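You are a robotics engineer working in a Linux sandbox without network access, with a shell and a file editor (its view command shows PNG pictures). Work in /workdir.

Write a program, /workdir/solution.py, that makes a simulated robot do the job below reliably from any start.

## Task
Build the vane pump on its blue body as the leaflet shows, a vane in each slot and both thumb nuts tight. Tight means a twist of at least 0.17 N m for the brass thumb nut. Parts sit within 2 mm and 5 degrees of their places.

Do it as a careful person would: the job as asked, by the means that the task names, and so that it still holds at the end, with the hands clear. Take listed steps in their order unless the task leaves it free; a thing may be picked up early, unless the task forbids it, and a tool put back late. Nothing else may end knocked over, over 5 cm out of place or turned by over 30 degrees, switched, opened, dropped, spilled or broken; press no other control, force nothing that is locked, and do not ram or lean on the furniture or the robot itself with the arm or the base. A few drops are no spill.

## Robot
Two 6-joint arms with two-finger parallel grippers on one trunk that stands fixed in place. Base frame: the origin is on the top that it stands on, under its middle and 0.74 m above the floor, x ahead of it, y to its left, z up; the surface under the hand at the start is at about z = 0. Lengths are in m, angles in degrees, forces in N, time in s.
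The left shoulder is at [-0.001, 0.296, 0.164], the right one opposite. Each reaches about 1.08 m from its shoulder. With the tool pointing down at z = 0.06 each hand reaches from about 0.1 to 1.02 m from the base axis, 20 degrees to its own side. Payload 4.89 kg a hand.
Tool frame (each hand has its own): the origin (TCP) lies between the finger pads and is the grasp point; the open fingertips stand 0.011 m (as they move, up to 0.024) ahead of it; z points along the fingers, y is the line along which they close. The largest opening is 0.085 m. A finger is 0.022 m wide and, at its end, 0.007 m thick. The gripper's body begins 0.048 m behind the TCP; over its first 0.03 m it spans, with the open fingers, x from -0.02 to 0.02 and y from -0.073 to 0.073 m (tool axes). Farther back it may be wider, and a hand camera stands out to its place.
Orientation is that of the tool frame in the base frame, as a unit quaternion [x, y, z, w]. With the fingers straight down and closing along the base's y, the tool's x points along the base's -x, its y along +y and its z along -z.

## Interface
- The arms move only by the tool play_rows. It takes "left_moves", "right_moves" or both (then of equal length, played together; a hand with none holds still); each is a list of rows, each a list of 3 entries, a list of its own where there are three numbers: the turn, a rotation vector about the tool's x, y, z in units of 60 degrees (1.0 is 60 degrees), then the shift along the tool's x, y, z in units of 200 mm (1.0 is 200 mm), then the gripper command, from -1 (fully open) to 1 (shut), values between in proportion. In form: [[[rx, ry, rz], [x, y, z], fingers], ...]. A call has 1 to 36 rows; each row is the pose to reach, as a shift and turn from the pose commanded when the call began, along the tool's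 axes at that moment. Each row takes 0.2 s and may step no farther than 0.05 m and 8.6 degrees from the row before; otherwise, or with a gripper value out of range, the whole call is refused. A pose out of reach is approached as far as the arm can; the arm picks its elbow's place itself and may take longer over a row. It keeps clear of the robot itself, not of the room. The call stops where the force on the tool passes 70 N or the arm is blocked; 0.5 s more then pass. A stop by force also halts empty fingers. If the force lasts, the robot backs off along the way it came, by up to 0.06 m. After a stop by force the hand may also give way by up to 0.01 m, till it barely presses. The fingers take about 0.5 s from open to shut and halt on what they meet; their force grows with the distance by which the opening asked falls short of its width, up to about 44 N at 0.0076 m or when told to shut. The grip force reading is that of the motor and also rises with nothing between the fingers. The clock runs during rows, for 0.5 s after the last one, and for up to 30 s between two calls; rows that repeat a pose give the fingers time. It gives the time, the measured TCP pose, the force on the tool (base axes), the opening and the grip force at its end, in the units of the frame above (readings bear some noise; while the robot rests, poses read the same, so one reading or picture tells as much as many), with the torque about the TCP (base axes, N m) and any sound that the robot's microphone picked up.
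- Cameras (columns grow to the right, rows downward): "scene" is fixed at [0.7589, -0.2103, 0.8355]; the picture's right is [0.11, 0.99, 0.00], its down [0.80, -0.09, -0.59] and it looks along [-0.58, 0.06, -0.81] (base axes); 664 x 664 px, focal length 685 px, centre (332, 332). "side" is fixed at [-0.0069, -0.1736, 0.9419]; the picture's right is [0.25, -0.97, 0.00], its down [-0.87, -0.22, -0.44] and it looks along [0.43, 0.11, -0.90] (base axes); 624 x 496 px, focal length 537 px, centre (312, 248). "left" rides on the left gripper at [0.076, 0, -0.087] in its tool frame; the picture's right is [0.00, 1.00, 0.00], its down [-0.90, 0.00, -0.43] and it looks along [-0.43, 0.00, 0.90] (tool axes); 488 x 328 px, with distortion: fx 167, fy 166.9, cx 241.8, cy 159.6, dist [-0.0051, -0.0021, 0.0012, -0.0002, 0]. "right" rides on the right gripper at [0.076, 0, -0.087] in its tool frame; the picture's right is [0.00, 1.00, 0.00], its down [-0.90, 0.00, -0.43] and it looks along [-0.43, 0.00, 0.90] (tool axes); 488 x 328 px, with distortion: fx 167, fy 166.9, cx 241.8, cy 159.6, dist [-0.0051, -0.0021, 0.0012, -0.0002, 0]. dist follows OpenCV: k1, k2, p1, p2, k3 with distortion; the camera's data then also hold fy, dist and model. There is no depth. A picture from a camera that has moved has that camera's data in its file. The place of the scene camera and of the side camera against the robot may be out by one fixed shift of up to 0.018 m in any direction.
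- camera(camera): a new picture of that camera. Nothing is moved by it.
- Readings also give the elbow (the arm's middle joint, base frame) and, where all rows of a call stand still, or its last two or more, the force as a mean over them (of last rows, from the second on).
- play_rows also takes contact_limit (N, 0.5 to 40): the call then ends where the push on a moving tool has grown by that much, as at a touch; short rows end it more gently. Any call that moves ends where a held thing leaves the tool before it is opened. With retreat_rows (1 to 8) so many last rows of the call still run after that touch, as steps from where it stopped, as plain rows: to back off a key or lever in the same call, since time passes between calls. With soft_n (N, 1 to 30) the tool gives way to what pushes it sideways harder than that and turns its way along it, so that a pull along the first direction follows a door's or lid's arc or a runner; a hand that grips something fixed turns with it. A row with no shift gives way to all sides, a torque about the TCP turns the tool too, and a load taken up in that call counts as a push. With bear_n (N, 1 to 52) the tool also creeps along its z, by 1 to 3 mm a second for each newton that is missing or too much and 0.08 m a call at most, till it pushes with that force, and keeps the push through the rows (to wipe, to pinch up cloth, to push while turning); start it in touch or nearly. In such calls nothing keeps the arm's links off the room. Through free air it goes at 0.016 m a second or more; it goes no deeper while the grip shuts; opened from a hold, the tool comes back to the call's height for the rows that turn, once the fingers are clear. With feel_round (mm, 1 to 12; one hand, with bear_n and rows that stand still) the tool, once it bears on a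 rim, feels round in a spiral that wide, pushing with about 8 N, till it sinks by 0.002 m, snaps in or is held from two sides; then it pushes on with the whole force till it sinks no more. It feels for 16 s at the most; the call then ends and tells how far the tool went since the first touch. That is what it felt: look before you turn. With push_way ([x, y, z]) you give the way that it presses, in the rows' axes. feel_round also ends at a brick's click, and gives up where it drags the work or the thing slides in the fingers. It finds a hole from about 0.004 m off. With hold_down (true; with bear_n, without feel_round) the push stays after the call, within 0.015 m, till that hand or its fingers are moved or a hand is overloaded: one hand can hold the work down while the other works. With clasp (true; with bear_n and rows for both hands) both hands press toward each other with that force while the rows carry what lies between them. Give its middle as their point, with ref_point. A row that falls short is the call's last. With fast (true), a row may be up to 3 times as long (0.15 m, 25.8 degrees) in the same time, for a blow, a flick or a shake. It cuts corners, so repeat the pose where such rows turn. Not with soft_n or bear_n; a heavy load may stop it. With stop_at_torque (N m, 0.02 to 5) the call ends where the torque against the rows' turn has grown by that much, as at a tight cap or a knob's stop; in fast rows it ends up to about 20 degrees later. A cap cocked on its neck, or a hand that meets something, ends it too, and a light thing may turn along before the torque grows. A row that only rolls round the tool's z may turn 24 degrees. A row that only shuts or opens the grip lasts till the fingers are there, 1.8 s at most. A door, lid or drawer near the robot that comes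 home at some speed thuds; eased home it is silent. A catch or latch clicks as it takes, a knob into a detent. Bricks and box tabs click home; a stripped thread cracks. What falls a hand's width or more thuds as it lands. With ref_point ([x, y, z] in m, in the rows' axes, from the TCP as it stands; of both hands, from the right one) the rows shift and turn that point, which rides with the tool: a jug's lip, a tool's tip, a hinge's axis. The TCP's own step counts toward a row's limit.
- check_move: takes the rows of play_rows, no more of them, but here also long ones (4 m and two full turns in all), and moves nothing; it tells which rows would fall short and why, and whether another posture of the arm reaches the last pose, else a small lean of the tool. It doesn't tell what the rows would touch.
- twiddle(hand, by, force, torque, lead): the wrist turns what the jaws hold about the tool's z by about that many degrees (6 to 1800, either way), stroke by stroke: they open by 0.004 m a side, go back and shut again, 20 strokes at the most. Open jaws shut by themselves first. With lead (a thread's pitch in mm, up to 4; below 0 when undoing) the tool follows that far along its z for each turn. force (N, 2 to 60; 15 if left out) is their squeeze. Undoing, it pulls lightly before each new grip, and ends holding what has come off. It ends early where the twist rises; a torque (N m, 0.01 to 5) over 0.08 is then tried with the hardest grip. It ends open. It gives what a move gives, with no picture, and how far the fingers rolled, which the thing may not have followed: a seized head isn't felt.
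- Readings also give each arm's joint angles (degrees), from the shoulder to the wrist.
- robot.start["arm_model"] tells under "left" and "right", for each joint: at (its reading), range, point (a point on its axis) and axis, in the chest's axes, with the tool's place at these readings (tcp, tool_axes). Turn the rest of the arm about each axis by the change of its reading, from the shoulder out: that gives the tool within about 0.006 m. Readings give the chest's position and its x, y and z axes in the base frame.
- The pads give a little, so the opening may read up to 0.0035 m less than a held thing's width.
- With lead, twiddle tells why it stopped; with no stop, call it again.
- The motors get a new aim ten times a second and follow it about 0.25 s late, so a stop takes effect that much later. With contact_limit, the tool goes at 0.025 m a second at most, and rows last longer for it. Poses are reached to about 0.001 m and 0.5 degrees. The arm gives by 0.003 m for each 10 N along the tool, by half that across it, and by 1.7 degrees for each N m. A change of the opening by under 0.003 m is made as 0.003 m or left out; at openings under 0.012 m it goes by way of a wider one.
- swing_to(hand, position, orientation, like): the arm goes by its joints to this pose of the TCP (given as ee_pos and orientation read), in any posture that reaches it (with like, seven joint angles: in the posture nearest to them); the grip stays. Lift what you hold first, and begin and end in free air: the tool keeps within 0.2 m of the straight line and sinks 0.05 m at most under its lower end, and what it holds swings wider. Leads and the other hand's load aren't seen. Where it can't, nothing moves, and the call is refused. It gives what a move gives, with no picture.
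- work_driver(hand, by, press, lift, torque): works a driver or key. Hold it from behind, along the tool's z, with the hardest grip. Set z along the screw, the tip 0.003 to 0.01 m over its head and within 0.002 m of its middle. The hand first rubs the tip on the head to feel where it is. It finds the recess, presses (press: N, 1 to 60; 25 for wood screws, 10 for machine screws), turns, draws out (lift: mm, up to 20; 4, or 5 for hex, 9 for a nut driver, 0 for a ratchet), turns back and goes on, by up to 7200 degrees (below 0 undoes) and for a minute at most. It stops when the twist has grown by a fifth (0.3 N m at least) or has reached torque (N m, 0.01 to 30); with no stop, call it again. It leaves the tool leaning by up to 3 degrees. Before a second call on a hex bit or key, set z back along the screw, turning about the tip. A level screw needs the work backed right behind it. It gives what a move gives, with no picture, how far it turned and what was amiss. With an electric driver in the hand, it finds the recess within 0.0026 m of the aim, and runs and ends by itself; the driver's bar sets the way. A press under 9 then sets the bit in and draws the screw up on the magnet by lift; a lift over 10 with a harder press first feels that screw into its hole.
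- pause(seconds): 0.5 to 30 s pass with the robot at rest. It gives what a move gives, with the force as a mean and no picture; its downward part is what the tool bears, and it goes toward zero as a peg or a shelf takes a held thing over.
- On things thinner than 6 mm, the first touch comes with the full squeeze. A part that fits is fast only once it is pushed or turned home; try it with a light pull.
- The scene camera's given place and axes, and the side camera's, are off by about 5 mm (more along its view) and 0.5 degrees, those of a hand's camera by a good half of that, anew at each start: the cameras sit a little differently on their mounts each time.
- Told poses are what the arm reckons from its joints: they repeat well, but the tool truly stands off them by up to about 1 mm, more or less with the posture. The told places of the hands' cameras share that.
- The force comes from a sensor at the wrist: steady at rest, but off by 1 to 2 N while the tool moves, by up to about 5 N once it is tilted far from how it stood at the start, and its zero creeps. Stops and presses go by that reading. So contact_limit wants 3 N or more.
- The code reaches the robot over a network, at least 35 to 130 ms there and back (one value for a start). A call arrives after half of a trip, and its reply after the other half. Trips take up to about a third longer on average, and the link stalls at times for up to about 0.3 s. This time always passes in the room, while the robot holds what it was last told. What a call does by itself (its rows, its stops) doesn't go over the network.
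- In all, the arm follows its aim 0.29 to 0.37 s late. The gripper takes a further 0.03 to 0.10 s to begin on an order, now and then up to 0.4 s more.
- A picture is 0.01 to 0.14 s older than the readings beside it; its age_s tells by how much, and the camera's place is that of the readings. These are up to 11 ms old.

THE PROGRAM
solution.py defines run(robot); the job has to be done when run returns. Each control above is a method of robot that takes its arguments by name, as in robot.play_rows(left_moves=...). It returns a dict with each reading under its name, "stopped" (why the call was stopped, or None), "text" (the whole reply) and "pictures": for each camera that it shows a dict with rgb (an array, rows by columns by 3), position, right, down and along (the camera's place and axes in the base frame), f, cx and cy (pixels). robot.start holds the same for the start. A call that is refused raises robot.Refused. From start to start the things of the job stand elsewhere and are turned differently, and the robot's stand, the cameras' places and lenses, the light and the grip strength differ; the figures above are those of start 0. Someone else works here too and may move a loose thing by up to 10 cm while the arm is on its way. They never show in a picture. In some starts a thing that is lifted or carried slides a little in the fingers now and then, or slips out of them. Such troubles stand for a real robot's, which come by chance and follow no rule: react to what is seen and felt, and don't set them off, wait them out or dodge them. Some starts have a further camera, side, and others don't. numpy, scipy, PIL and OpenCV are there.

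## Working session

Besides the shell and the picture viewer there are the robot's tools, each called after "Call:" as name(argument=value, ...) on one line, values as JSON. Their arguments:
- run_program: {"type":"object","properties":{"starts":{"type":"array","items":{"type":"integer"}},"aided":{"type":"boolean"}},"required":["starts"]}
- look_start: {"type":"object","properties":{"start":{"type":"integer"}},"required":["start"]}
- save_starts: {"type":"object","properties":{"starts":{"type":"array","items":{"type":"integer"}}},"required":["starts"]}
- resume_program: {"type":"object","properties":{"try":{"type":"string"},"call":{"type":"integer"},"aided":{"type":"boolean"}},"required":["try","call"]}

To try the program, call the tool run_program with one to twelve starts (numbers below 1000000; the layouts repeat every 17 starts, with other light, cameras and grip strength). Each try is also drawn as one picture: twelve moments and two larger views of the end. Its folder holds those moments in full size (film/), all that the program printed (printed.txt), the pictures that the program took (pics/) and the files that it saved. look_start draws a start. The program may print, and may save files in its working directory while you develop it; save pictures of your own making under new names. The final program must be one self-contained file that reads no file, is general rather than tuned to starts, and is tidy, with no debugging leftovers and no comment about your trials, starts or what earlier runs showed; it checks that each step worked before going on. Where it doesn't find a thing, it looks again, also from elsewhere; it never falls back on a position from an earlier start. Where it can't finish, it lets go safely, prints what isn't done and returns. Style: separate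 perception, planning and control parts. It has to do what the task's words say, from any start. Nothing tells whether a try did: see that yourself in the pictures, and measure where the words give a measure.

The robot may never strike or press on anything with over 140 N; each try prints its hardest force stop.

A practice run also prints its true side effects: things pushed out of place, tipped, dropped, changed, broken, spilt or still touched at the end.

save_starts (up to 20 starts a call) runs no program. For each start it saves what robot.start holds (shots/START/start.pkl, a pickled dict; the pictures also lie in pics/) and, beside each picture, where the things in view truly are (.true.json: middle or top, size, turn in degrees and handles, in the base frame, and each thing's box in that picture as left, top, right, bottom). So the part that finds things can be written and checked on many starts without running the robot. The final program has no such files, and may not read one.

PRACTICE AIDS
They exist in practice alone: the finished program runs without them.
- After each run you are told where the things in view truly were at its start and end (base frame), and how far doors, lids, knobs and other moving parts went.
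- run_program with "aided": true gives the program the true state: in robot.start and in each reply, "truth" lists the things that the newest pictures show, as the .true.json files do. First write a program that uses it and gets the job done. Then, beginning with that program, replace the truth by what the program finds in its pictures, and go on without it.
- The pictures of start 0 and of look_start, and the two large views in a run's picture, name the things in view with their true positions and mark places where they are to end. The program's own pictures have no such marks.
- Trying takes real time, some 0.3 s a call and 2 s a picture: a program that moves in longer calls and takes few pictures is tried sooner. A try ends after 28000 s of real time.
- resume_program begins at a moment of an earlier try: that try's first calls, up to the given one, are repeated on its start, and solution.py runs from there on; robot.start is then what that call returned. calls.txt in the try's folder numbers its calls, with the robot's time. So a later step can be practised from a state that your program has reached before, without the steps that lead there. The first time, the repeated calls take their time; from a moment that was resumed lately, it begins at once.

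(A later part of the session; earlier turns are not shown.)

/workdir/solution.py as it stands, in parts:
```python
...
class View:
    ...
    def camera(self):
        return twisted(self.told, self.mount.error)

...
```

View /tmp/vb.png

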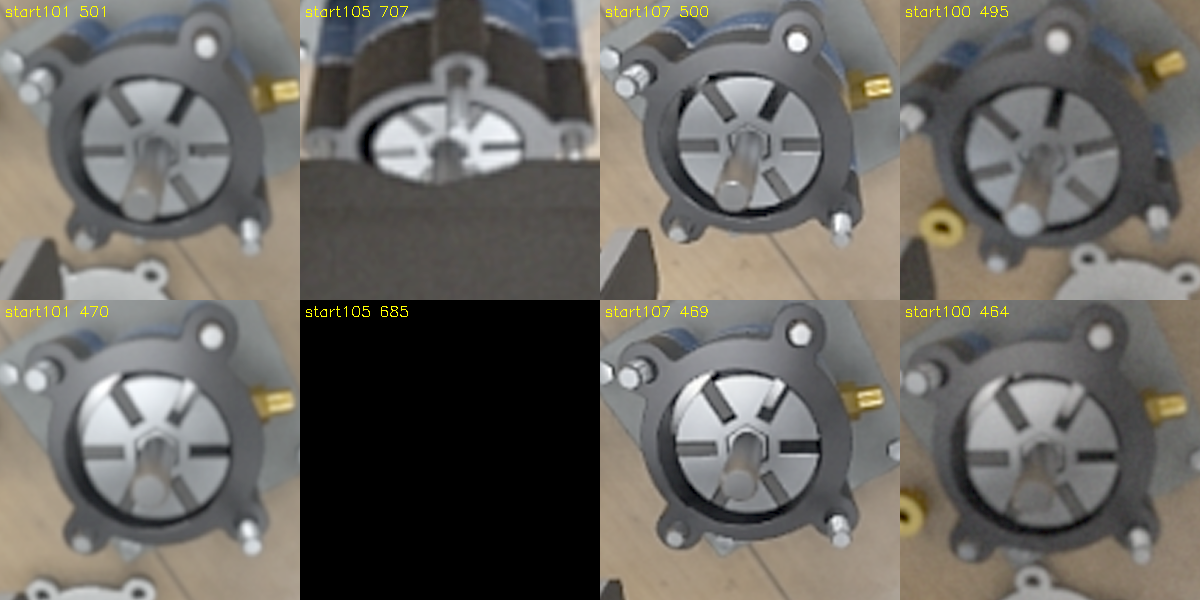

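Call:
run_program(starts=[108,109,110,111,112,113,114,115,116], aided=false)

```text
start 108: the program ran to its end; ended at 1393 s after 697 calls; force stops 0; side effects: none; picture: runs/050_start108/film.png
truly, at the start (base frame, m): pump dowel middle [0.371, -0.113, 0.029], turned -148.0 degrees; pump dowel middle [0.421, -0.195, 0.029], turned -148.0 degrees; hex drive shaft middle [0.396, -0.154, 0.053], turned -58.0 degrees; slotted rotor middle [0.201, -0.026, 0.013], turned 66.0 degrees; carbon vane middle [0.298, -0.158, 0.018], turned -58.0 degrees; carbon vane middle [0.323, -0.199, 0.018], turned -58.0 degrees; carbon vane middle [0.348, -0.24, 0.018], turned -58.0 degrees; carbon vane middle [0.33, -0.138, 0.018], turned -58.0 degrees; carbon vane middle [0.355, -0.179, 0.018], turned -58.0 degrees; carbon vane middle [0.38, -0.22, 0.018], turned -58.0 degrees; black cam ring middle [0.284, 0.167, 0.013], turned -21.0 degrees; pump cover middle [0.267, 0.341, 0.013], turned 76.0 degrees; brass thumb nut middle [0.224, -0.197, 0.011], turned 51.0 degrees; brass thumb nut middle [0.069, -0.099, 0.011], turned 85.0 degrees; change gear leaflet middle [0.588, -0.635, 0.133], turned -90.0 degrees; vane pump leaflet middle [0.588, 0.031, 0.133], turned -89.0 degrees
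truly, at the end (base frame, m): pump dowel middle [0.333, 0.02, 0.05], turned -90.0 degrees; hex drive shaft middle [0.29, 0.005, 0.056], turned -31.0 degrees; slotted rotor middle [0.29, 0.005, 0.053], turned 89.0 degrees; carbon vane middle [0.29, 0.024, 0.053], turned 89.0 degrees; carbon vane middle [0.273, 0.015, 0.053], turned -31.0 degrees; carbon vane middle [0.272, -0.005, 0.053], turned 29.0 degrees; carbon vane middle [0.289, -0.015, 0.053], turned 89.0 degrees; carbon vane middle [0.306, -0.005, 0.053], turned -31.0 degrees; carbon vane middle [0.307, 0.014, 0.053], turned 29.0 degrees; black cam ring middle [0.293, 0.005, 0.053], turned -90.0 degrees; pump cover middle [0.293, 0.005, 0.079], turned -90.0 degrees; brass thumb nut middle [0.274, 0.048, 0.086], turned 73.0 degrees; brass thumb nut middle [0.306, -0.038, 0.086], turned 47.0 degrees; vane holder middle [0.362, -0.175, 0.007], turned -58.0 degrees; vane pump leaflet middle [0.588, 0.031, 0.133], turned -89.0 degrees
The pump is built and both thumb nuts are tight.

start 109: the program ran to its end; ended at 1524 s after 791 calls; force stops 0; side effects: none; picture: runs/050_start109/film.png
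truly, at the start (base frame, m): pump dowel middle [0.353, -0.096, 0.029], turned 159.0 degrees; pump dowel middle [0.318, -0.185, 0.029], turned 159.0 degrees; hex drive shaft middle [0.335, -0.141, 0.053], turned -111.0 degrees; slotted rotor middle [0.187, 0.261, 0.013], turned -30.0 degrees; carbon vane middle [0.273, -0.064, 0.018], turned -111.0 degrees; carbon vane middle [0.255, -0.109, 0.018], turned -111.0 degrees; carbon vane middle [0.238, -0.154, 0.018], turned -111.0 degrees; carbon vane middle [0.308, -0.078, 0.018], turned -111.0 degrees; carbon vane middle [0.291, -0.123, 0.018], turned -111.0 degrees; carbon vane middle [0.273, -0.168, 0.018], turned -111.0 degrees; black cam ring middle [0.148, 0.051, 0.013], turned -179.0 degrees; pump cover middle [0.355, 0.273, 0.013], turned -94.0 degrees; brass thumb nut middle [0.382, 0.126, 0.011], turned -14.0 degrees; brass thumb nut middle [0.465, -0.028, 0.011], turned -91.0 degrees; vane pump leaflet middle [0.609, 0.064, 0.133], turned -89.0 degrees; bright steel gear middle [0.35, -0.34, 0.006], turned -91.0 degrees
truly, at the end (base frame, m): pump dowel middle [0.333, 0.07, 0.05], turned 150.0 degrees; pump dowel middle [0.253, 0.029, 0.05], turned 180.0 degrees; hex drive shaft middle [0.29, 0.055, 0.056], turned -91.0 degrees; slotted rotor middle [0.29, 0.054, 0.053], turned -31.0 degrees; carbon vane middle [0.29, 0.074, 0.053], turned -91.0 degrees; carbon vane middle [0.273, 0.065, 0.053], turned 149.0 degrees; carbon vane middle [0.273, 0.045, 0.053], turned -151.0 degrees; carbon vane middle [0.29, 0.035, 0.053], turned -91.0 degrees; carbon vane middle [0.307, 0.045, 0.053], turned 149.0 degrees; carbon vane middle [0.307, 0.064, 0.053], turned -151.0 degrees; black cam ring middle [0.293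, 0.055, 0.053], turned -90.0 degrees; pump cover middle [0.293, 0.055, 0.079], turned -90.0 degrees; brass thumb nut middle [0.274, 0.098, 0.086], turned 34.0 degrees; brass thumb nut middle [0.306, 0.012, 0.086], turned -74.0 degrees; vane holder middle [0.298, -0.126, 0.007], turned -111.0 degrees; vane pump leaflet middle [0.609, 0.064, 0.133], turned -89.0 degrees
cover: the part slipped from the fingers.
The pump is built and both thumb nuts are tight.

start 110: the program ran to its end; ended at 1626 s after 775 calls; force stops 0; side effects: none; picture: runs/050_start110/film.png
truly, at the start (base frame, m): pump dowel middle [0.379, -0.021, 0.029], turned 162.0 degrees; pump dowel middle [0.349, -0.112, 0.029], turned 162.0 degrees; hex drive shaft middle [0.364, -0.066, 0.053], turned -108.0 degrees; slotted rotor middle [0.268, 0.287, 0.013], turned 17.0 degrees; carbon vane middle [0.297, 0.006, 0.018], turned -108.0 degrees; carbon vane middle [0.282, -0.039, 0.018], turned -108.0 degrees; carbon vane middle [0.267, -0.085, 0.018], turned -108.0 degrees; carbon vane middle [0.333, -0.006, 0.018], turned -108.0 degrees; carbon vane middle [0.318, -0.051, 0.018], turned -108.0 degrees; carbon vane middle [0.303, -0.097, 0.018], turned -108.0 degrees; black cam ring middle [0.119, 0.087, 0.013], turned 105.0 degrees; pump cover middle [0.425, 0.199, 0.013], turned 35.0 degrees; brass thumb nut middle [0.246, -0.185, 0.011], turned -27.0 degrees; brass thumb nut middle [0.207, -0.082, 0.011], turned -86.0 degrees; vane pump leaflet middle [0.622, 0.26, 0.133], turned -88.0 degrees; bright steel gear middle [0.35, -0.24, 0.006], turned -91.0 degrees
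truly, at the end (base frame, m): pump dowel middle [0.333, 0.17, 0.05], turned 180.0 degrees; pump dowel middle [0.253, 0.129, 0.05], turned 180.0 degrees; hex drive shaft middle [0.29, 0.155, 0.056], turned -91.0 degrees; slotted rotor middle [0.29, 0.155, 0.053], turned -31.0 degrees; carbon vane middle [0.29, 0.174, 0.053], turned -91.0 degrees; carbon vane middle [0.273, 0.165, 0.053], turned -31.0 degrees; carbon vane middle [0.272, 0.145, 0.053], turned 29.0 degrees; carbon vane middle [0.29, 0.135, 0.053], turned -91.0 degrees; carbon vane middle [0.307, 0.145, 0.053], turned -31.0 degrees; carbon vane middle [0.307, 0.164, 0.053], turned 29.0 degrees; black cam ring middle [0.293, 0.155, 0.053], turned -90.0 degrees; pump cover middle [0.293, 0.155, 0.079], turned -90.0 degrees; brass thumb nut middle [0.306, 0.112, 0.086], turned 0.0 degrees; brass thumb nut middle [0.275, 0.198, 0.086], turned -67.0 degrees; vane holder middle [0.326, -0.054, 0.007], turned -108.0 degrees; vane pump leaflet middle [0.622, 0.26, 0.133], turned -88.0 degrees
cam ring: the cam ring met something above its seat.
cam ring: the cam ring isn't between the fingers.
The pump is built and both thumb nuts are tight.

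start 111: the program ran to its end; ended at 1571 s after 738 calls; force stops 0; side effects: none; picture: runs/050_start111/film.png
truly, at the start (base frame, m): pump dowel middle [0.266, -0.173, 0.029], turned 179.0 degrees; pump dowel middle [0.265, -0.269, 0.029], turned 179.0 degrees; hex drive shaft middle [0.266, -0.221, 0.053], turned -91.0 degrees; slotted rotor middle [0.226, 0.138, 0.013], turned -118.0 degrees; carbon vane middle [0.18, -0.172, 0.018], turned -91.0 degrees; carbon vane middle [0.18, -0.22, 0.018], turned -91.0 degrees; carbon vane middle [0.179, -0.268, 0.018], turned -91.0 degrees; carbon vane middle [0.218, -0.173, 0.018], turned -91.0 degrees; carbon vane middle [0.218, -0.221, 0.018], turned -91.0 degrees; carbon vane middle [0.217, -0.269, 0.018], turned -91.0 degrees; black cam ring middle [0.1, 0.117, 0.013], turned -12.0 degrees; pump cover middle [0.111, 0.285, 0.013], turned -63.0 degrees; brass thumb nut middle [0.346, -0.047, 0.011], turned 158.0 degrees; brass thumb nut middle [0.16, -0.008, 0.011], turned -107.0 degrees; vane pump leaflet middle [0.551, -0.046, 0.133], turned -98.0 degrees; change gear leaflet middle [0.539, -0.635, 0.133], turned -90.0 degrees
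truly, at the end (base frame, m): pump dowel middle [0.283, 0.021, 0.05], turned 179.0 degrees; pump dowel middle [0.203, -0.021, 0.05], turned 179.0 degrees; hex drive shaft middle [0.24, 0.005, 0.056], turned -91.0 degrees; slotted rotor middle [0.24, 0.004, 0.053], turned -91.0 degrees; carbon vane middle [0.24, 0.024, 0.053], turned -91.0 degrees; carbon vane middle [0.223, 0.015, 0.053], turned -31.0 degrees; carbon vane middle [0.222, -0.005, 0.053], turned 29.0 degrees; carbon vane middle [0.239, -0.015, 0.053], turned -91.0 degrees; carbon vane middle [0.256, -0.005, 0.053], turned 149.0 degrees; carbon vane middle [0.257, 0.014, 0.053], turned 29.0 degrees; black cam ring middle [0.243, 0.005, 0.053], turned -90.0 degrees; pump cover middle [0.243, 0.005, 0.079], turned -90.0 degrees; brass thumb nut middle [0.224, 0.048, 0.086], turned -179.0 degrees; brass thumb nut middle [0.256, -0.038, 0.086], turned -147.0 degrees; vane holder middle [0.226, -0.221, 0.007], turned -91.0 degrees; vane pump leaflet middle [0.551, -0.046, 0.133], turned -98.0 degrees
vane 2: the stroke toward the shaft was stopped early.
thumb nut 1: the thumb nut isn't between the fingers.
The pump is built and both thumb nuts are tight.

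start 112: the program ran to its end; ended at 1672 s after 817 calls; force stops 0; side effects: none; picture: runs/050_start112/film.png
truly, at the start (base frame, m): pump dowel middle [0.214, -0.191, 0.029], turned -154.0 degrees; pump dowel middle [0.256, -0.278, 0.029], turned -154.0 degrees; hex drive shaft middle [0.235, -0.234, 0.053], turned -64.0 degrees; slotted rotor middle [0.377, -0.002, 0.013], turned -155.0 degrees; carbon vane middle [0.137, -0.228, 0.018], turned -64.0 degrees; carbon vane middle [0.158, -0.272, 0.018], turned -64.0 degrees; carbon vane middle [0.171, -0.212, 0.018], turned -64.0 degrees; carbon vane middle [0.192, -0.255, 0.018], turned -64.0 degrees; carbon vane middle [0.213, -0.298, 0.018], turned -64.0 degrees; black cam ring middle [0.18, 0.117, 0.013], turned 64.0 degrees; pump cover middle [0.355, 0.245, 0.013], turned 94.0 degrees; brass thumb nut middle [0.388, -0.151, 0.011], turned -51.0 degrees; brass thumb nut middle [0.329, -0.116, 0.011], turned 126.0 degrees; change gear leaflet middle [0.539, -0.685, 0.133], turned -90.0 degrees; vane pump leaflet middle [0.563, 0.074, 0.133], turned -88.0 degrees; brown fiber gear middle [0.3, -0.53, 0.006], turned -88.0 degrees
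truly, at the end (base frame, m): pump dowel middle [0.283, -0.029, 0.05], turned 152.0 degrees; pump dowel middle [0.203, -0.071, 0.05], turned -54.0 degrees; hex drive shaft middle [0.24, -0.045, 0.056], turned -30.0 degrees; slotted rotor middle [0.24, -0.046, 0.053], turned -90.0 degrees; carbon vane middle [0.259, -0.034, 0.053], turned 30.0 degrees; carbon vane middle [0.24, -0.026, 0.053], turned -91.0 degrees; carbon vane middle [0.223, -0.035, 0.053], turned -30.0 degrees; carbon vane middle [0.24, -0.066, 0.053], turned -90.0 degrees; carbon vane middle [0.257, -0.055, 0.053], turned -30.0 degrees; carbon vane middle [0.222, -0.055, 0.053], turned -150.0 degrees; black cam ring middle [0.243, -0.045, 0.053], turned -90.0 degrees; pump cover middle [0.243, -0.045, 0.079], turned -90.0 degrees; brass thumb nut middle [0.256, -0.088, 0.086], turned -32.0 degrees; brass thumb nut middle [0.224, -0.002, 0.086], turned 173.0 degrees; vane holder middle [0.199, -0.252, 0.007], turned -64.0 degrees; vane pump leaflet middle [0.563, 0.074, 0.133], turned -88.0 degrees
vane 3: the part slipped from the fingers.
vane 2: the stroke toward the shaft was stopped early.
The pump is built and both thumb nuts are tight.

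start 113: the program ran to its end; ended at 1314 s after 697 calls; force stops 0; side effects: none; picture: runs/050_start113/film.png
truly, at the start (base frame, m): pump dowel middle [0.283, -0.087, 0.029], turned 151.0 degrees; pump dowel middle [0.237, -0.171, 0.029], turned 151.0 degrees; hex drive shaft middle [0.26, -0.129, 0.053], turned -119.0 degrees; slotted rotor middle [0.367, 0.142, 0.013], turned -156.0 degrees; carbon vane middle [0.208, -0.045, 0.018], turned -119.0 degrees; carbon vane middle [0.185, -0.087, 0.018], turned -119.0 degrees; carbon vane middle [0.162, -0.129, 0.018], turned -119.0 degrees; carbon vane middle [0.241, -0.064, 0.018], turned -119.0 degrees; carbon vane middle [0.218, -0.106, 0.018], turned -119.0 degrees; carbon vane middle [0.195, -0.148, 0.018], turned -119.0 degrees; black cam ring middle [0.119, 0.168, 0.013], turned 132.0 degrees; pump cover middle [0.352, 0.403, 0.013], turned 62.0 degrees; brass thumb nut middle [0.44, -0.049, 0.011], turned 157.0 degrees; brass thumb nut middle [0.485, -0.11, 0.011], turned 158.0 degrees; vane pump leaflet middle [0.603, 0.184, 0.133], turned -91.0 degrees; bright steel gear middle [0.35, -0.34, 0.006], turned -91.0 degrees
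truly, at the end (base frame, m): pump dowel middle [0.333, 0.07, 0.05], turned 180.0 degrees; pump dowel middle [0.253, 0.029, 0.05], turned 180.0 degrees; hex drive shaft middle [0.29, 0.055, 0.056], turned -91.0 degrees; slotted rotor middle [0.29, 0.054, 0.053], turned -151.0 degrees; carbon vane middle [0.29, 0.074, 0.053], turned -91.0 degrees; carbon vane middle [0.273, 0.065, 0.053], turned 149.0 degrees; carbon vane middle [0.272, 0.045, 0.053], turned -151.0 degrees; carbon vane middle [0.289, 0.035, 0.053], turned -91.0 degrees; carbon vane middle [0.307, 0.044, 0.053], turned 149.0 degrees; carbon vane middle [0.307, 0.064, 0.053], turned -151.0 degrees; black cam ring middle [0.293, 0.055, 0.053], turned -90.0 degrees; pump cover middle [0.293, 0.055, 0.079], turned -90.0 degrees; brass thumb nut middle [0.306, 0.012, 0.086], turned 166.0 degrees; brass thumb nut middle [0.274, 0.098, 0.086], turned -154.0 degrees; vane holder middle [0.225, -0.11, 0.007], turned -119.0 degrees; vane pump leaflet middle [0.603, 0.184, 0.133], turned -91.0 degrees
The pump is built and both thumb nuts are tight.

start 114: the program ran to its end; ended at 1328 s after 682 calls; force stops 0; side effects: none; picture: runs/050_start114/film.png
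truly, at the start (base frame, m): pump dowel middle [0.214, -0.06, 0.029], turned -178.0 degrees; pump dowel middle [0.218, -0.156, 0.029], turned -178.0 degrees; hex drive shaft middle [0.216, -0.108, 0.053], turned -88.0 degrees; slotted rotor middle [0.375, 0.147, 0.013], turned -158.0 degrees; carbon vane middle [0.128, -0.063, 0.018], turned -88.0 degrees; carbon vane middle [0.13, -0.111, 0.018], turned -88.0 degrees; carbon vane middle [0.132, -0.159, 0.018], turned -88.0 degrees; carbon vane middle [0.166, -0.062, 0.018], turned -88.0 degrees; carbon vane middle [0.168, -0.11, 0.018], turned -88.0 degrees; carbon vane middle [0.17, -0.158, 0.018], turned -88.0 degrees; black cam ring middle [0.3, 0.321, 0.013], turned 160.0 degrees; pump cover middle [0.126, 0.11, 0.013], turned -177.0 degrees; brass thumb nut middle [0.338, -0.141, 0.011], turned 41.0 degrees; brass thumb nut middle [0.401, -0.222, 0.011], turned -46.0 degrees; vane pump leaflet middle [0.591, -0.065, 0.133], turned -98.0 degrees; change gear leaflet middle [0.589, -0.585, 0.133], turned -90.0 degrees
truly, at the end (base frame, m): pump dowel middle [0.253, 0.029, 0.05], turned 180.0 degrees; hex drive shaft middle [0.29, 0.055, 0.056], turned -90.0 degrees; slotted rotor middle [0.29, 0.055, 0.053], turned -90.0 degrees; black cam ring middle [0.293, 0.055, 0.053], turned -90.0 degrees; pump cover middle [0.293, 0.055, 0.079], turned -90.0 degrees; brass thumb nut middle [0.274, 0.098, 0.086], turned 55.0 degrees; brass thumb nut middle [0.306, 0.012, 0.086], turned -32.0 degrees; vane holder middle [0.176, -0.109, 0.007], turned -88.0 degrees; vane pump leaflet middle [0.591, -0.065, 0.133], turned -98.0 degrees
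The pump is built and both thumb nuts are tight.

start 115: the program ran to its end; ended at 1318 s after 695 calls; force stops 0; side effects: none; picture: runs/050_start115/film.png
truly, at the start (base frame, m): pump dowel middle [0.444, -0.144, 0.029], turned 178.0 degrees; pump dowel middle [0.44, -0.24, 0.029], turned 178.0 degrees; hex drive shaft middle [0.442, -0.192, 0.053], turned -92.0 degrees; slotted rotor middle [0.396, 0.091, 0.013], turned 159.0 degrees; carbon vane middle [0.358, -0.14, 0.018], turned -92.0 degrees; carbon vane middle [0.356, -0.188, 0.018], turned -92.0 degrees; carbon vane middle [0.354, -0.236, 0.018], turned -92.0 degrees; carbon vane middle [0.396, -0.142, 0.018], turned -92.0 degrees; carbon vane middle [0.394, -0.19, 0.018], turned -92.0 degrees; carbon vane middle [0.392, -0.238, 0.018], turned -92.0 degrees; black cam ring middle [0.219, 0.064, 0.013], turned 7.0 degrees; pump cover middle [0.345, 0.212, 0.013], turned 88.0 degrees; brass thumb nut middle [0.195, -0.155, 0.011], turned -24.0 degrees; brass thumb nut middle [0.456, 0.006, 0.011], turned 34.0 degrees; vane pump leaflet middle [0.609, 0.01, 0.133], turned -83.0 degrees; change gear leaflet middle [0.589, -0.685, 0.133], turned -90.0 degrees
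truly, at the end (base frame, m): pump dowel middle [0.333, -0.029, 0.05], turned 150.0 degrees; pump dowel middle [0.253, -0.071, 0.05], turned 150.0 degrees; hex drive shaft middle [0.29, -0.045, 0.056], turned -30.0 degrees; slotted rotor middle [0.29, -0.045, 0.053], turned -150.0 degrees; carbon vane middle [0.29, -0.026, 0.053], turned -90.0 degrees; carbon vane middle [0.272, -0.035, 0.053], turned 150.0 degrees; carbon vane middle [0.273, -0.055, 0.053], turned -150.0 degrees; carbon vane middle [0.29, -0.065, 0.053], turned -90.0 degrees; carbon vane middle [0.307, -0.055, 0.053], turned 150.0 degrees; carbon vane middle [0.307, -0.036, 0.053], turned -150.0 degrees; black cam ring middle [0.293, -0.045, 0.053], turned -90.0 degrees; pump cover middle [0.293, -0.045, 0.079], turned -90.0 degrees; brass thumb nut middle [0.274, -0.002, 0.086], turned -3.0 degrees; brass thumb nut middle [0.306, -0.088, 0.086], turned 56.0 degrees; vane holder middle [0.402, -0.19, 0.007], turned -92.0 degrees; vane pump leaflet middle [0.609, 0.01, 0.133], turned -83.0 degrees
vane 2: the stroke toward the shaft was stopped early.
The pump is built and both thumb nuts are tight.

start 116: the program ran to its end; ended at 1712 s after 826 calls; force stops 0; side effects: none; picture: runs/050_start116/film.png
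truly, at the start (base frame, m): pump dowel middle [0.251, -0.205, 0.029], turned -160.0 degrees; pump dowel middle [0.285, -0.295, 0.029], turned -160.0 degrees; hex drive shaft middle [0.268, -0.25, 0.053], turned -70.0 degrees; carbon vane middle [0.17, -0.235, 0.018], turned -70.0 degrees; carbon vane middle [0.187, -0.28, 0.018], turned -70.0 degrees; carbon vane middle [0.204, -0.325, 0.018], turned -70.0 degrees; carbon vane middle [0.206, -0.222, 0.018], turned -70.0 degrees; carbon vane middle [0.223, -0.267, 0.018], turned -70.0 degrees; carbon vane middle [0.24, -0.312, 0.018], turned -70.0 degrees; black cam ring middle [0.367, 0.307, 0.013], turned -48.0 degrees; pump cover middle [0.2, 0.105, 0.013], turned 103.0 degrees; brass thumb nut middle [0.174, -0.104, 0.011], turned 20.0 degrees; brass thumb nut middle [0.384, -0.302, 0.011], turned -62.0 degrees; vane pump leaflet middle [0.564, -0.012, 0.133], turned -75.0 degrees; change gear leaflet middle [0.589, -0.685, 0.133], turned -90.0 degrees; brown fiber gear middle [0.35, -0.53, 0.006], turned -88.0 degrees
truly, at the end (base frame, m): pump dowel middle [0.333, -0.03, 0.05], turned -90.0 degrees; pump dowel middle [0.253, -0.071, 0.05], turned -90.0 degrees; hex drive shaft middle [0.29, -0.045, 0.056], turned -31.0 degrees; carbon vane middle [0.307, -0.036, 0.053], turned 29.0 degrees; carbon vane middle [0.29, -0.026, 0.053], turned -91.0 degrees; carbon vane middle [0.272, -0.035, 0.053], turned -31.0 degrees; carbon vane middle [0.29, -0.065, 0.053], turned -91.0 degrees; carbon vane middle [0.306, -0.055, 0.053], turned -31.0 degrees; carbon vane middle [0.272, -0.055, 0.053], turned 29.0 degrees; black cam ring middle [0.293, -0.045, 0.053], turned -90.0 degrees; pump cover middle [0.293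, -0.045, 0.079], turned -90.0 degrees; brass thumb nut middle [0.306, -0.088, 0.086], turned 11.0 degrees; brass thumb nut middle [0.274, -0.002, 0.086], turned -131.0 degrees; vane pump leaflet middle [0.564, -0.012, 0.133], turned -75.0 degrees; vane holder middle [0.23, -0.264, 0.007], turned -70.0 degrees
cam ring: the cam ring isn't between the fingers.
vane 3: the part slipped from the fingers.
vane 3: the stroke toward the shaft was stopped early.
The pump is built and both thumb nuts are tight.
```

```bash
cd /workdir/dev && cp ../solution.py /workdir/dev/final_v1.py && rm -rf /tmp/dev_backup_ctx11 && cp -r /workdir/dev /tmp/dev_backup_ctx11 && python chk.py /tmp/vanes050.png 050_start108:.29,.005 050_start109:.29,.055 050_start110:.29,.155 050_start111:.24,.005 050_start112:.24,-.045 050_start114:.29,.055 050_start115:.29,-.045 050_start116:.29,-.045; tail -3 ../runs/050_start112/calls.txt; ls ../runs/050_start112/pics | grep png | tail -32 | tr '\n' ' '; echo; grep -n camera ../runs/050_start112/calls.txt | tail -22 | cut -d: -f2 | tr '\n' ';'; grep -n "def true_vanes" -A12 devlog.py
```

```text
050_start108 532 641
050_start109 615 721
050_start110 607 723
050_start111 535 654
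050_start112 656 763
050_start114 525 627
050_start115 533 641
050_start116 665 776
815 1669.3 s play_rows
816 1669.4 s camera
817 1671.5 s play_rows
465_right.png 469_right.png 479_left.png 481_left.png 506_left.png 510_left.png 512_left.png 537_left.png 546_left.png 549_left.png 573_left.png 620_right.png 623_right.png 626_right.png 630_right.png 632_right.png 656_right.png 763_right.png 765_right.png 768_right.png 774_right.png 794_right.png 798_right.png 800_right.png 803_right.png 808_right.png 834_right.png 838_right.png 840_right.png 843_right.png 848_right.png 877_right.png 
523 905.1 s camera;568 980.4 s camera;571 985.6 s camera;574 990.2 s camera;578 995.1 s camera;580 1000.6 s camera;603 1037.4 s camera;707 1199.7 s camera;709 1205.2 s camera;712 1209.6 s camera;718 1221.3 s camera;737 1251.7 s camera;741 1256.8 s camera;743 1262.8 s camera;746 1266.7 s camera;751 1274.5 s camera;775 1458.0 s camera;779 1462.5 s camera;781 1468.2 s camera;784 1471.9 s camera;789 1480.6 s camera;816 1669.4 s camera;59:def true_vanes():
60-    T = TRUTH[0] or []
61-    c = [t for t in T if t["name"] == "hex drive shaft"]
62-    if not c: return ""
63-    c = c[0]
64-    return f"shaft {c['yaw'] % 60} r=" + str([(round(1000 * length(np.subtract(t["centre"], c["centre"])[:2]), 1), round(t["centre"][2] * 1000)) for t in T if t["name"] == "carbon vane"])
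```

View /tmp/vanes050.png

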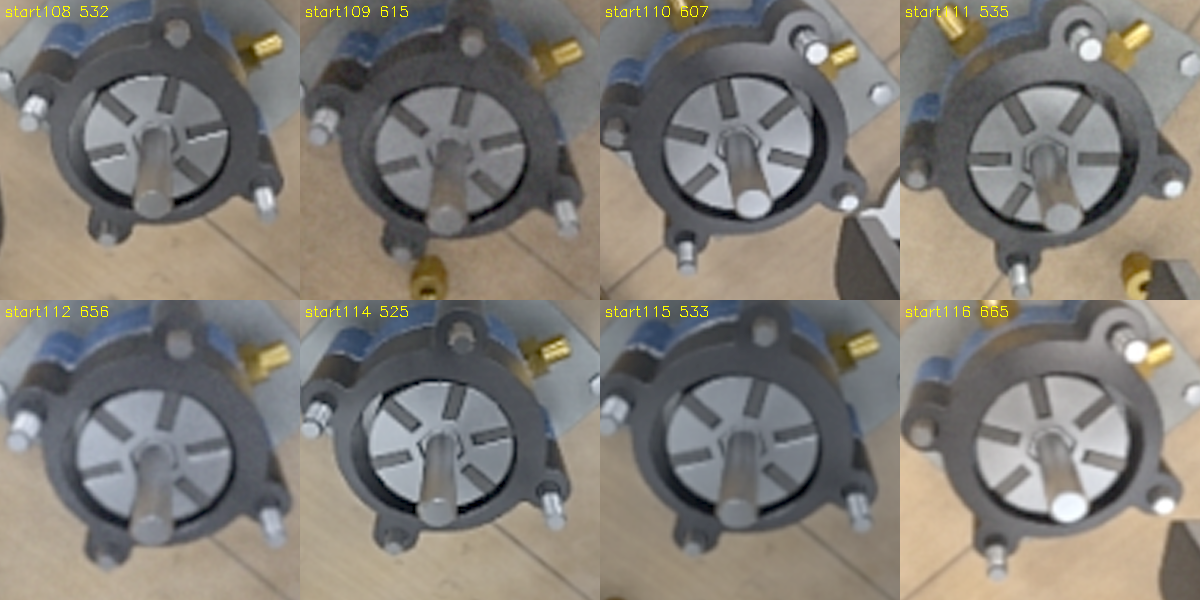

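```bash
cd /workdir/dev && cat > probe.py <<'EOF'
import numpy as np
def run(robot):
    for cam in ("right", "left", "scene", "side"):
        try:
            T = robot.camera(camera=cam).get("truth") or []
        except robot.Refused:
            continue
        c = [t for t in T if t["name"] == "hex drive shaft"]
        if c:
            out = []
            for t in T:
                if t["name"] == "carbon vane":
                    d = 1000 * np.subtract(t["centre"], c[0]["centre"])[:2]
                    out.append((round(float(np.degrees(np.arctan2(d[1], d[0])))), round(float(np.hypot(*d)), 1)))
            print(cam, sorted(out))
EOF
cp probe.py ../solution.py; sed -n 603,712p ../runs/050_start112/calls.txt | awk '{printf "%s:%s:%s ", $1,$2,substr($4,1,2)}'
```

```text
603:1037.4:ca 604:1038.1:ch 605:1039.7:pl 606:1041.8:pl 607:1045.2:pl 608:1046.4:pl 609:1047.6:pl 610:1048.8:pl 611:1050.0:pl 612:1051.1:pl 613:1052.5:pl 614:1053.9:pl 615:1055.7:pl 616:1057.5:pl 617:1058.2:ch 618:1061.6:pl 619:1065.0:pl 620:1066.2:pl 621:1067.4:pl 622:1068.5:pl 623:1069.7:pl 624:1070.9:pl 625:1072.1:pl 626:1073.5:pl 627:1074.8:pl 628:1076.2:pl 629:1078.0:pl 630:1078.6:ch 631:1081.4:pl 632:1084.8:pl 633:1086.0:pl 634:1087.2:pl 635:1088.4:pl 636:1089.5:pl 637:1090.7:pl 638:1092.1:pl 639:1093.5:pl 640:1095.6:pl 641:1097.4:pl 642:1098.1:ch 643:1100.4:pl 644:1103.8:pl 645:1105.0:pl 646:1106.2:pl 647:1107.4:pl 648:1108.6:pl 649:1109.7:pl 650:1110.9:pl 651:1112.3:pl 652:1113.7:pl 653:1115.5:pl 654:1117.2:pl 655:1117.9:ch 656:1120.1:pl 657:1123.5:pl 658:1124.6:pl 659:1125.8:pl 660:1127.0:pl 661:1128.2:pl 662:1129.4:pl 663:1130.8:pl 664:1132.1:pl 665:1133.9:pl 666:1135.7:pl 667:1136.5:ch 668:1139.9:pl 669:1143.2:pl 670:1144.4:pl 671:1145.6:pl 672:1146.8:pl 673:1148.0:pl 674:1149.2:pl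 675:1150.3:pl 676:1151.7:pl 677:1153.1:pl 678:1155.0:pl 679:1156.8:pl 680:1157.5:ch 681:1160.3:pl 682:1163.6:pl 683:1164.8:pl 684:1166.0:pl 685:1167.2:pl 686:1168.4:pl 687:1169.5:pl 688:1170.9:pl 689:1172.3:pl 690:1174.5:pl 691:1176.3:pl 692:1177.0:ch 693:1179.4:pl 694:1182.8:pl 695:1183.9:pl 696:1185.1:pl 697:1186.4:pl 698:1187.6:pl 699:1188.8:pl 700:1190.1:pl 701:1191.5:pl 702:1193.3:pl 703:1195.1:pl 704:1195.2:ch 705:1196.6:pl 706:1199.6:pl 707:1199.7:ca 708:1205.1:pl 709:1205.2:ca 710:1207.7:pl 711:1209.5:pl 712:1209.6:ca 
```

Call:
resume_program(try="050_start112", call=704, aided=true)

```text
start 112: the program ran to its end; ended at 1196 s after 4 calls; force stops 0; side effects: none; picture: runs/051_start112/film.png
truly, at the start (base frame, m): pump dowel middle [0.214, -0.191, 0.029], turned -154.0 degrees; pump dowel middle [0.256, -0.278, 0.029], turned -154.0 degrees; hex drive shaft middle [0.235, -0.234, 0.053], turned -64.0 degrees; slotted rotor middle [0.377, -0.002, 0.013], turned -155.0 degrees; carbon vane middle [0.137, -0.228, 0.018], turned -64.0 degrees; carbon vane middle [0.158, -0.272, 0.018], turned -64.0 degrees; carbon vane middle [0.171, -0.212, 0.018], turned -64.0 degrees; carbon vane middle [0.192, -0.255, 0.018], turned -64.0 degrees; carbon vane middle [0.213, -0.298, 0.018], turned -64.0 degrees; black cam ring middle [0.18, 0.117, 0.013], turned 64.0 degrees; pump cover middle [0.355, 0.245, 0.013], turned 94.0 degrees; brass thumb nut middle [0.388, -0.151, 0.011], turned -51.0 degrees; brass thumb nut middle [0.329, -0.116, 0.011], turned 126.0 degrees; change gear leaflet middle [0.539, -0.685, 0.133], turned -90.0 degrees; vane pump leaflet middle [0.563, 0.074, 0.133], turned -88.0 degrees; brown fiber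 gear middle [0.3, -0.53, 0.006], turned -88.0 degrees
truly, at the end (base frame, m): pump dowel middle [0.283, -0.029, 0.05], turned 152.0 degrees; pump dowel middle [0.203, -0.071, 0.05], turned -54.0 degrees; hex drive shaft middle [0.24, -0.046, 0.056], turned -30.0 degrees; slotted rotor middle [0.24, -0.046, 0.053], turned -90.0 degrees; carbon vane middle [0.24, -0.026, 0.053], turned -91.0 degrees; carbon vane middle [0.223, -0.035, 0.053], turned -30.0 degrees; carbon vane middle [0.24, -0.066, 0.053], turned -90.0 degrees; carbon vane middle [0.257, -0.055, 0.053], turned -30.0 degrees; carbon vane middle [0.222, -0.055, 0.053], turned -150.0 degrees; black cam ring middle [0.243, -0.045, 0.053], turned -90.0 degrees; pump cover middle [0.355, 0.245, 0.013], turned 94.0 degrees; brass thumb nut middle [0.388, -0.151, 0.011], turned -51.0 degrees; brass thumb nut middle [0.329, -0.116, 0.011], turned 126.0 degrees; vane holder middle [0.199, -0.252, 0.007], turned -64.0 degrees; vane pump leaflet middle [0.563, 0.074, 0.133], turned -88.0 degrees; yellow brass gear middle [0.205, -0.44, 0.006], turned -93.0 degrees
right [(-153, 20.1), (-90, 20.0), (-28, 19.2), (32, 22.5), (90, 20.0), (147, 20.2)]
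left [(-153, 20.1), (-90, 20.0), (-28, 19.2), (32, 22.5), (90, 20.0), (147, 20.2)]
scene [(-153, 20.1), (-90, 20.0), (-28, 19.2), (32, 22.5), (90, 20.0), (147, 20.2)]
side [(-153, 20.1), (-90, 20.0), (-28, 19.2), (90, 20.0), (147, 20.2)]
```

```bash
cd /workdir/dev && cat >> probe.py <<'EOF'
            return report(robot, c[0])
def report(robot, shaft):
    from scipy.spatial.transform import Rotation
    s = robot.start
    R = Rotation.from_quat(s["right_orientation"]).as_matrix()
    p = 1000 * (np.array(s["right_ee_pos"]) - [*shaft["centre"][:2], 0])
    cs = sorted((p + R @ [x, y, 24.2] for x in (-10.2, 10.2) for y in (-5, 5)), key=lambda c: c[2])
    print([(round(float(np.degrees(np.arctan2(c[1], c[0])))), round(float(np.hypot(*c[:2])), 1), round(float(c[2]), 1)) for c in cs], s["right_wrist_force"], s.get("stopped"))
EOF
cp probe.py ../solution.py
```

```text
(no output)
```

Call:
resume_program(try="050_start112", call=639, aided=true)

```text
start 112: the program ran to its end; ended at 1094 s after 1 calls; force stops 0; side effects: vp ring is still touched; vp dowel0 is still touched; picture: runs/052_start112/film.png
truly, at the start (base frame, m): pump dowel middle [0.214, -0.191, 0.029], turned -154.0 degrees; pump dowel middle [0.256, -0.278, 0.029], turned -154.0 degrees; hex drive shaft middle [0.235, -0.234, 0.053], turned -64.0 degrees; slotted rotor middle [0.377, -0.002, 0.013], turned -155.0 degrees; carbon vane middle [0.137, -0.228, 0.018], turned -64.0 degrees; carbon vane middle [0.158, -0.272, 0.018], turned -64.0 degrees; carbon vane middle [0.171, -0.212, 0.018], turned -64.0 degrees; carbon vane middle [0.192, -0.255, 0.018], turned -64.0 degrees; carbon vane middle [0.213, -0.298, 0.018], turned -64.0 degrees; black cam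 ring middle [0.18, 0.117, 0.013], turned 64.0 degrees; pump cover middle [0.355, 0.245, 0.013], turned 94.0 degrees; brass thumb nut middle [0.388, -0.151, 0.011], turned -51.0 degrees; brass thumb nut middle [0.329, -0.116, 0.011], turned 126.0 degrees; change gear leaflet middle [0.539, -0.685, 0.133], turned -90.0 degrees; vane pump leaflet middle [0.563, 0.074, 0.133], turned -88.0 degrees; brown fiber gear middle [0.3, -0.53, 0.006], turned -88.0 degrees
truly, at the end (base frame, m): pump dowel middle [0.283, -0.029, 0.05], turned 152.0 degrees; pump dowel middle [0.203, -0.071, 0.05], turned -54.0 degrees; hex drive shaft middle [0.24, -0.044, 0.056], turned -30.0 degrees; slotted rotor middle [0.24, -0.044, 0.053], turned -90.0 degrees; carbon vane middle [0.257, -0.035, 0.053], turned 30.0 degrees; carbon vane middle [0.24, -0.025, 0.053], turned -90.0 degrees; carbon vane middle [0.223, -0.035, 0.053], turned -30.0 degrees; carbon vane middle [0.24, -0.064, 0.053], turned -90.0 degrees; carbon vane middle [0.257, -0.055, 0.053], turned -30.0 degrees; carbon vane middle [0.222, -0.055, 0.053], turned -150.0 degrees; black cam ring middle [0.243, -0.045, 0.053], turned -90.0 degrees; pump cover middle [0.355, 0.245, 0.013], turned 94.0 degrees; brass thumb nut middle [0.388, -0.151, 0.011], turned -51.0 degrees; brass thumb nut middle [0.329, -0.116, 0.011], turned 126.0 degrees; vane holder middle [0.199, -0.252, 0.007], turned -64.0 degrees; vane pump leaflet middle [0.563, 0.074, 0.133], turned -88.0 degrees
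right [(-149, 21.1), (-90, 20.0), (-33, 20.2), (28, 19.2), (90, 19.0), (152, 19.2)]
[(28, 32.6, 65.4), (46, 30.9, 67.1), (35, 52.2, 68.3), (46, 51.1, 70.0)] [-2.2, 0.1, 3.7] None
```

Call:
resume_program(try="050_start112", call=640, aided=true)

```text
start 112: the program ran to its end; ended at 1096 s after 1 calls; force stops 0; side effects: vp vane0 is still touched; picture: runs/053_start112/film.png
truly, at the start (base frame, m): pump dowel middle [0.214, -0.191, 0.029], turned -154.0 degrees; pump dowel middle [0.256, -0.278, 0.029], turned -154.0 degrees; hex drive shaft middle [0.235, -0.234, 0.053], turned -64.0 degrees; slotted rotor middle [0.377, -0.002, 0.013], turned -155.0 degrees; carbon vane middle [0.137, -0.228, 0.018], turned -64.0 degrees; carbon vane middle [0.158, -0.272, 0.018], turned -64.0 degrees; carbon vane middle [0.171, -0.212, 0.018], turned -64.0 degrees; carbon vane middle [0.192, -0.255, 0.018], turned -64.0 degrees; carbon vane middle [0.213, -0.298, 0.018], turned -64.0 degrees; black cam ring middle [0.18, 0.117, 0.013], turned 64.0 degrees; pump cover middle [0.355, 0.245, 0.013], turned 94.0 degrees; brass thumb nut middle [0.388, -0.151, 0.011], turned -51.0 degrees; brass thumb nut middle [0.329, -0.116, 0.011], turned 126.0 degrees; change gear leaflet middle [0.539, -0.685, 0.133], turned -90.0 degrees; vane pump leaflet middle [0.563, 0.074, 0.133], turned -88.0 degrees; brown fiber gear middle [0.3, -0.53, 0.006], turned -88.0 degrees
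truly, at the end (base frame, m): pump dowel middle [0.283, -0.029, 0.05], turned 152.0 degrees; pump dowel middle [0.203, -0.071, 0.05], turned -54.0 degrees; hex drive shaft middle [0.239, -0.045, 0.056], turned -30.0 degrees; slotted rotor middle [0.239, -0.045, 0.053], turned -90.0 degrees; carbon vane middle [0.258, -0.034, 0.053], turned 30.0 degrees; carbon vane middle [0.24, -0.025, 0.053], turned -90.0 degrees; carbon vane middle [0.223, -0.035, 0.053], turned -30.0 degrees; carbon vane middle [0.24, -0.065, 0.053], turned -90.0 degrees; carbon vane middle [0.257, -0.055, 0.053], turned -30.0 degrees; carbon vane middle [0.222, -0.055, 0.053], turned -150.0 degrees; black cam ring middle [0.243, -0.045, 0.053], turned -90.0 degrees; pump cover middle [0.355, 0.245, 0.013], turned 94.0 degrees; brass thumb nut middle [0.388, -0.151, 0.011], turned -51.0 degrees; brass thumb nut middle [0.329, -0.116, 0.011], turned 126.0 degrees; vane holder middle [0.199, -0.252, 0.007], turned -64.0 degrees; vane pump leaflet middle [0.563, 0.074, 0.133], turned -88.0 degrees
right [(-150, 19.7), (-87, 20.0), (-29, 20.6), (30, 22.0), (87, 20.0), (148, 18.9)]
[(28, 27.1, 65.1), (49, 25.6, 66.8), (35, 46.7, 68.2), (47, 45.7, 69.9)] [-1.0, -0.6, 2.4] stopped in row 7 (right hand): the force on the tool changed by as much as was asked; the commanded pose now lies on the row's line, as far along as the tool got
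```

```bash
cd /workdir/dev && cp final_v1.py ../solution.py && cat e11.py && grep -n "def stroke" -A14 p5_job.py && grep -n "def draw_in" -A28 p5_job.py
```

```text
def _options(hand, spots, obstacles, a, b):
    options, corners = [], box_corners((-10.2, 10.2), (-5, 5), (fingertips(0),))
    for yaw, pitch, roll in itertools.product(range(0, 360, 15), (-a, a), (-b, b)):
        turn = pose(yaw=yaw, pitch=pitch, roll=roll) @ DOWN
        lowest = min(transform(turn, corners), key=lambda corner: corner[2])
        tools = [shifted(turn, *(spot - lowest)) for spot in spots]
        if all(map(hand.may_reach, tools)):
            gap = min(clearance(shifted(tool, z=5), 0, obstacles) for tool in tools)
            if gap > 1.5:
                options.append(((yaw, pitch, roll), round(gap, 1), tools))
    return options


def _radius(bench, n):
    T = TRUTH[0] or []
    c = np.array([t for t in T if t["name"] == "slotted rotor"][0]["centre"][:2]) * 1000
    u = (bench.body @ STEPS[5 + n].seat)[:2, 0]
    return round(max(float((np.array(t["centre"][:2]) * 1000 - c) @ u) for t in T if t["name"] == "carbon vane"), 1)


def _bed(self):
    bench = self.bench
    for hand in bench.hands:
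        bench.use(hand)
        hand.travel(hand.upright(*spot_of(bench.body), 150), 150)
        hand.look(); dev("before", hand.side, true_vanes())
        for rep in range(3):
            for n in range(4):
                outward = STEPS[5 + n].seat[:2, 0]
                bore = bore_beyond(STEPS[5 + n].seat)
                r0 = _radius(bench, n)
                if r0 < 22:
                    tools = plan_stroke(hand, [transform(bench.body, [*r * outward, RING_TOP]) for r in (19.5, 19.5 + bore - 26 - rep)], bench.things())
                    if tools:
                        self.stroke(*tools); hand.look(); r0 = _radius(bench, n); self.let_go()
                try:
                    self.draw_in(STEPS[5 + n])
                except Trouble as t:
                    dev("RESULT trouble", t)
                self.let_go(); hand.look()
                dev("RESULT", hand.side, n, r0, "->", _radius(bench, n), [t["yaw"] for t in TRUTH[0] if t["name"] == "slotted rotor"])
Fitter.bed_vanes = _bed
487:    def stroke(self, first, last):
488-        """Sets the shut fingertips lightly on what lies under the first pose, and draws them along to the last."""
489-        hand = self.hand
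490-        hand.set_opening(0)
491-        hand.travel(at_height(first, LOOK_HEIGHT + 4), TRAVEL_HEIGHT)
492-        if hand.feel(shifted(first, z=6), limit=5):
493-            raise Trouble("the fingertips met something on their way down")
494-        hand.push(shifted(first, z=-5), 2.5)
495-        say(hand, f"on top {place_of(hand.tool) - place_of(first)}")  # DEV
496-        pressing = shifted(hand.aim, z=-1.2)
497-        hand.play([pressing] * 3)
498-        hand.feel(at_height(last, pressing[2, 3]), limit=8, step=2)
499-        say(hand, "dragged")  # DEV
500-
501-    def drag(self, part):
658:    def draw_in(self, step):
659-        """Strokes a vane from the cam ring toward the shaft with a corner of the fingertips."""
660-        bench = self.bench
661-        line = [[*radius * step.seat[:2, 0], RING_TOP] for radius in (bore_beyond(step.seat) - 1.5, ROTOR.radius - 4.7)]
662-        for hand in bench.ready_hands():
663-            bench.use(hand)
664-            tools = plan_stroke(hand, transform(bench.body, line), bench.things())
665-            if tools:
666-                self.stroke(*tools)
667-                hand.look()  # DEV
668-                dev("  drawn", (place_of(hand.tool) - place_of(tools[1])).round(2), true_vanes())  # DEV
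669-                if apart(hand.tool, tools[1]) > 7.5:
670-                    raise Trouble("the stroke toward the shaft was stopped early")
671-                return
672-        raise Trouble(f"the {step.name} can't be reached to draw it in")
673-
674-    def bed_vanes(self):
675-        """A vane may slide outward as it drops into its slot, so those with room for that are twice drawn back."""
676-        for step in 2 * [step for step in STEPS if step.kind is VANES and bore_beyond(step.seat) > ROTOR.radius + 3]:
677-            try:
678-                self.draw_in(step)
679-            except Trouble as trouble:
680-                print(f"{step.name}: {trouble}.")
681-                say(self.hand, f"TROUBLE {trouble}")  # DEV
682-            self.let_go()
683-
684-    def advance(self, step, part):
685-        """Does the next thing that a part needs; returns whether it is then fitted."""
686-        bench, kind = self.bench, part.kind
```

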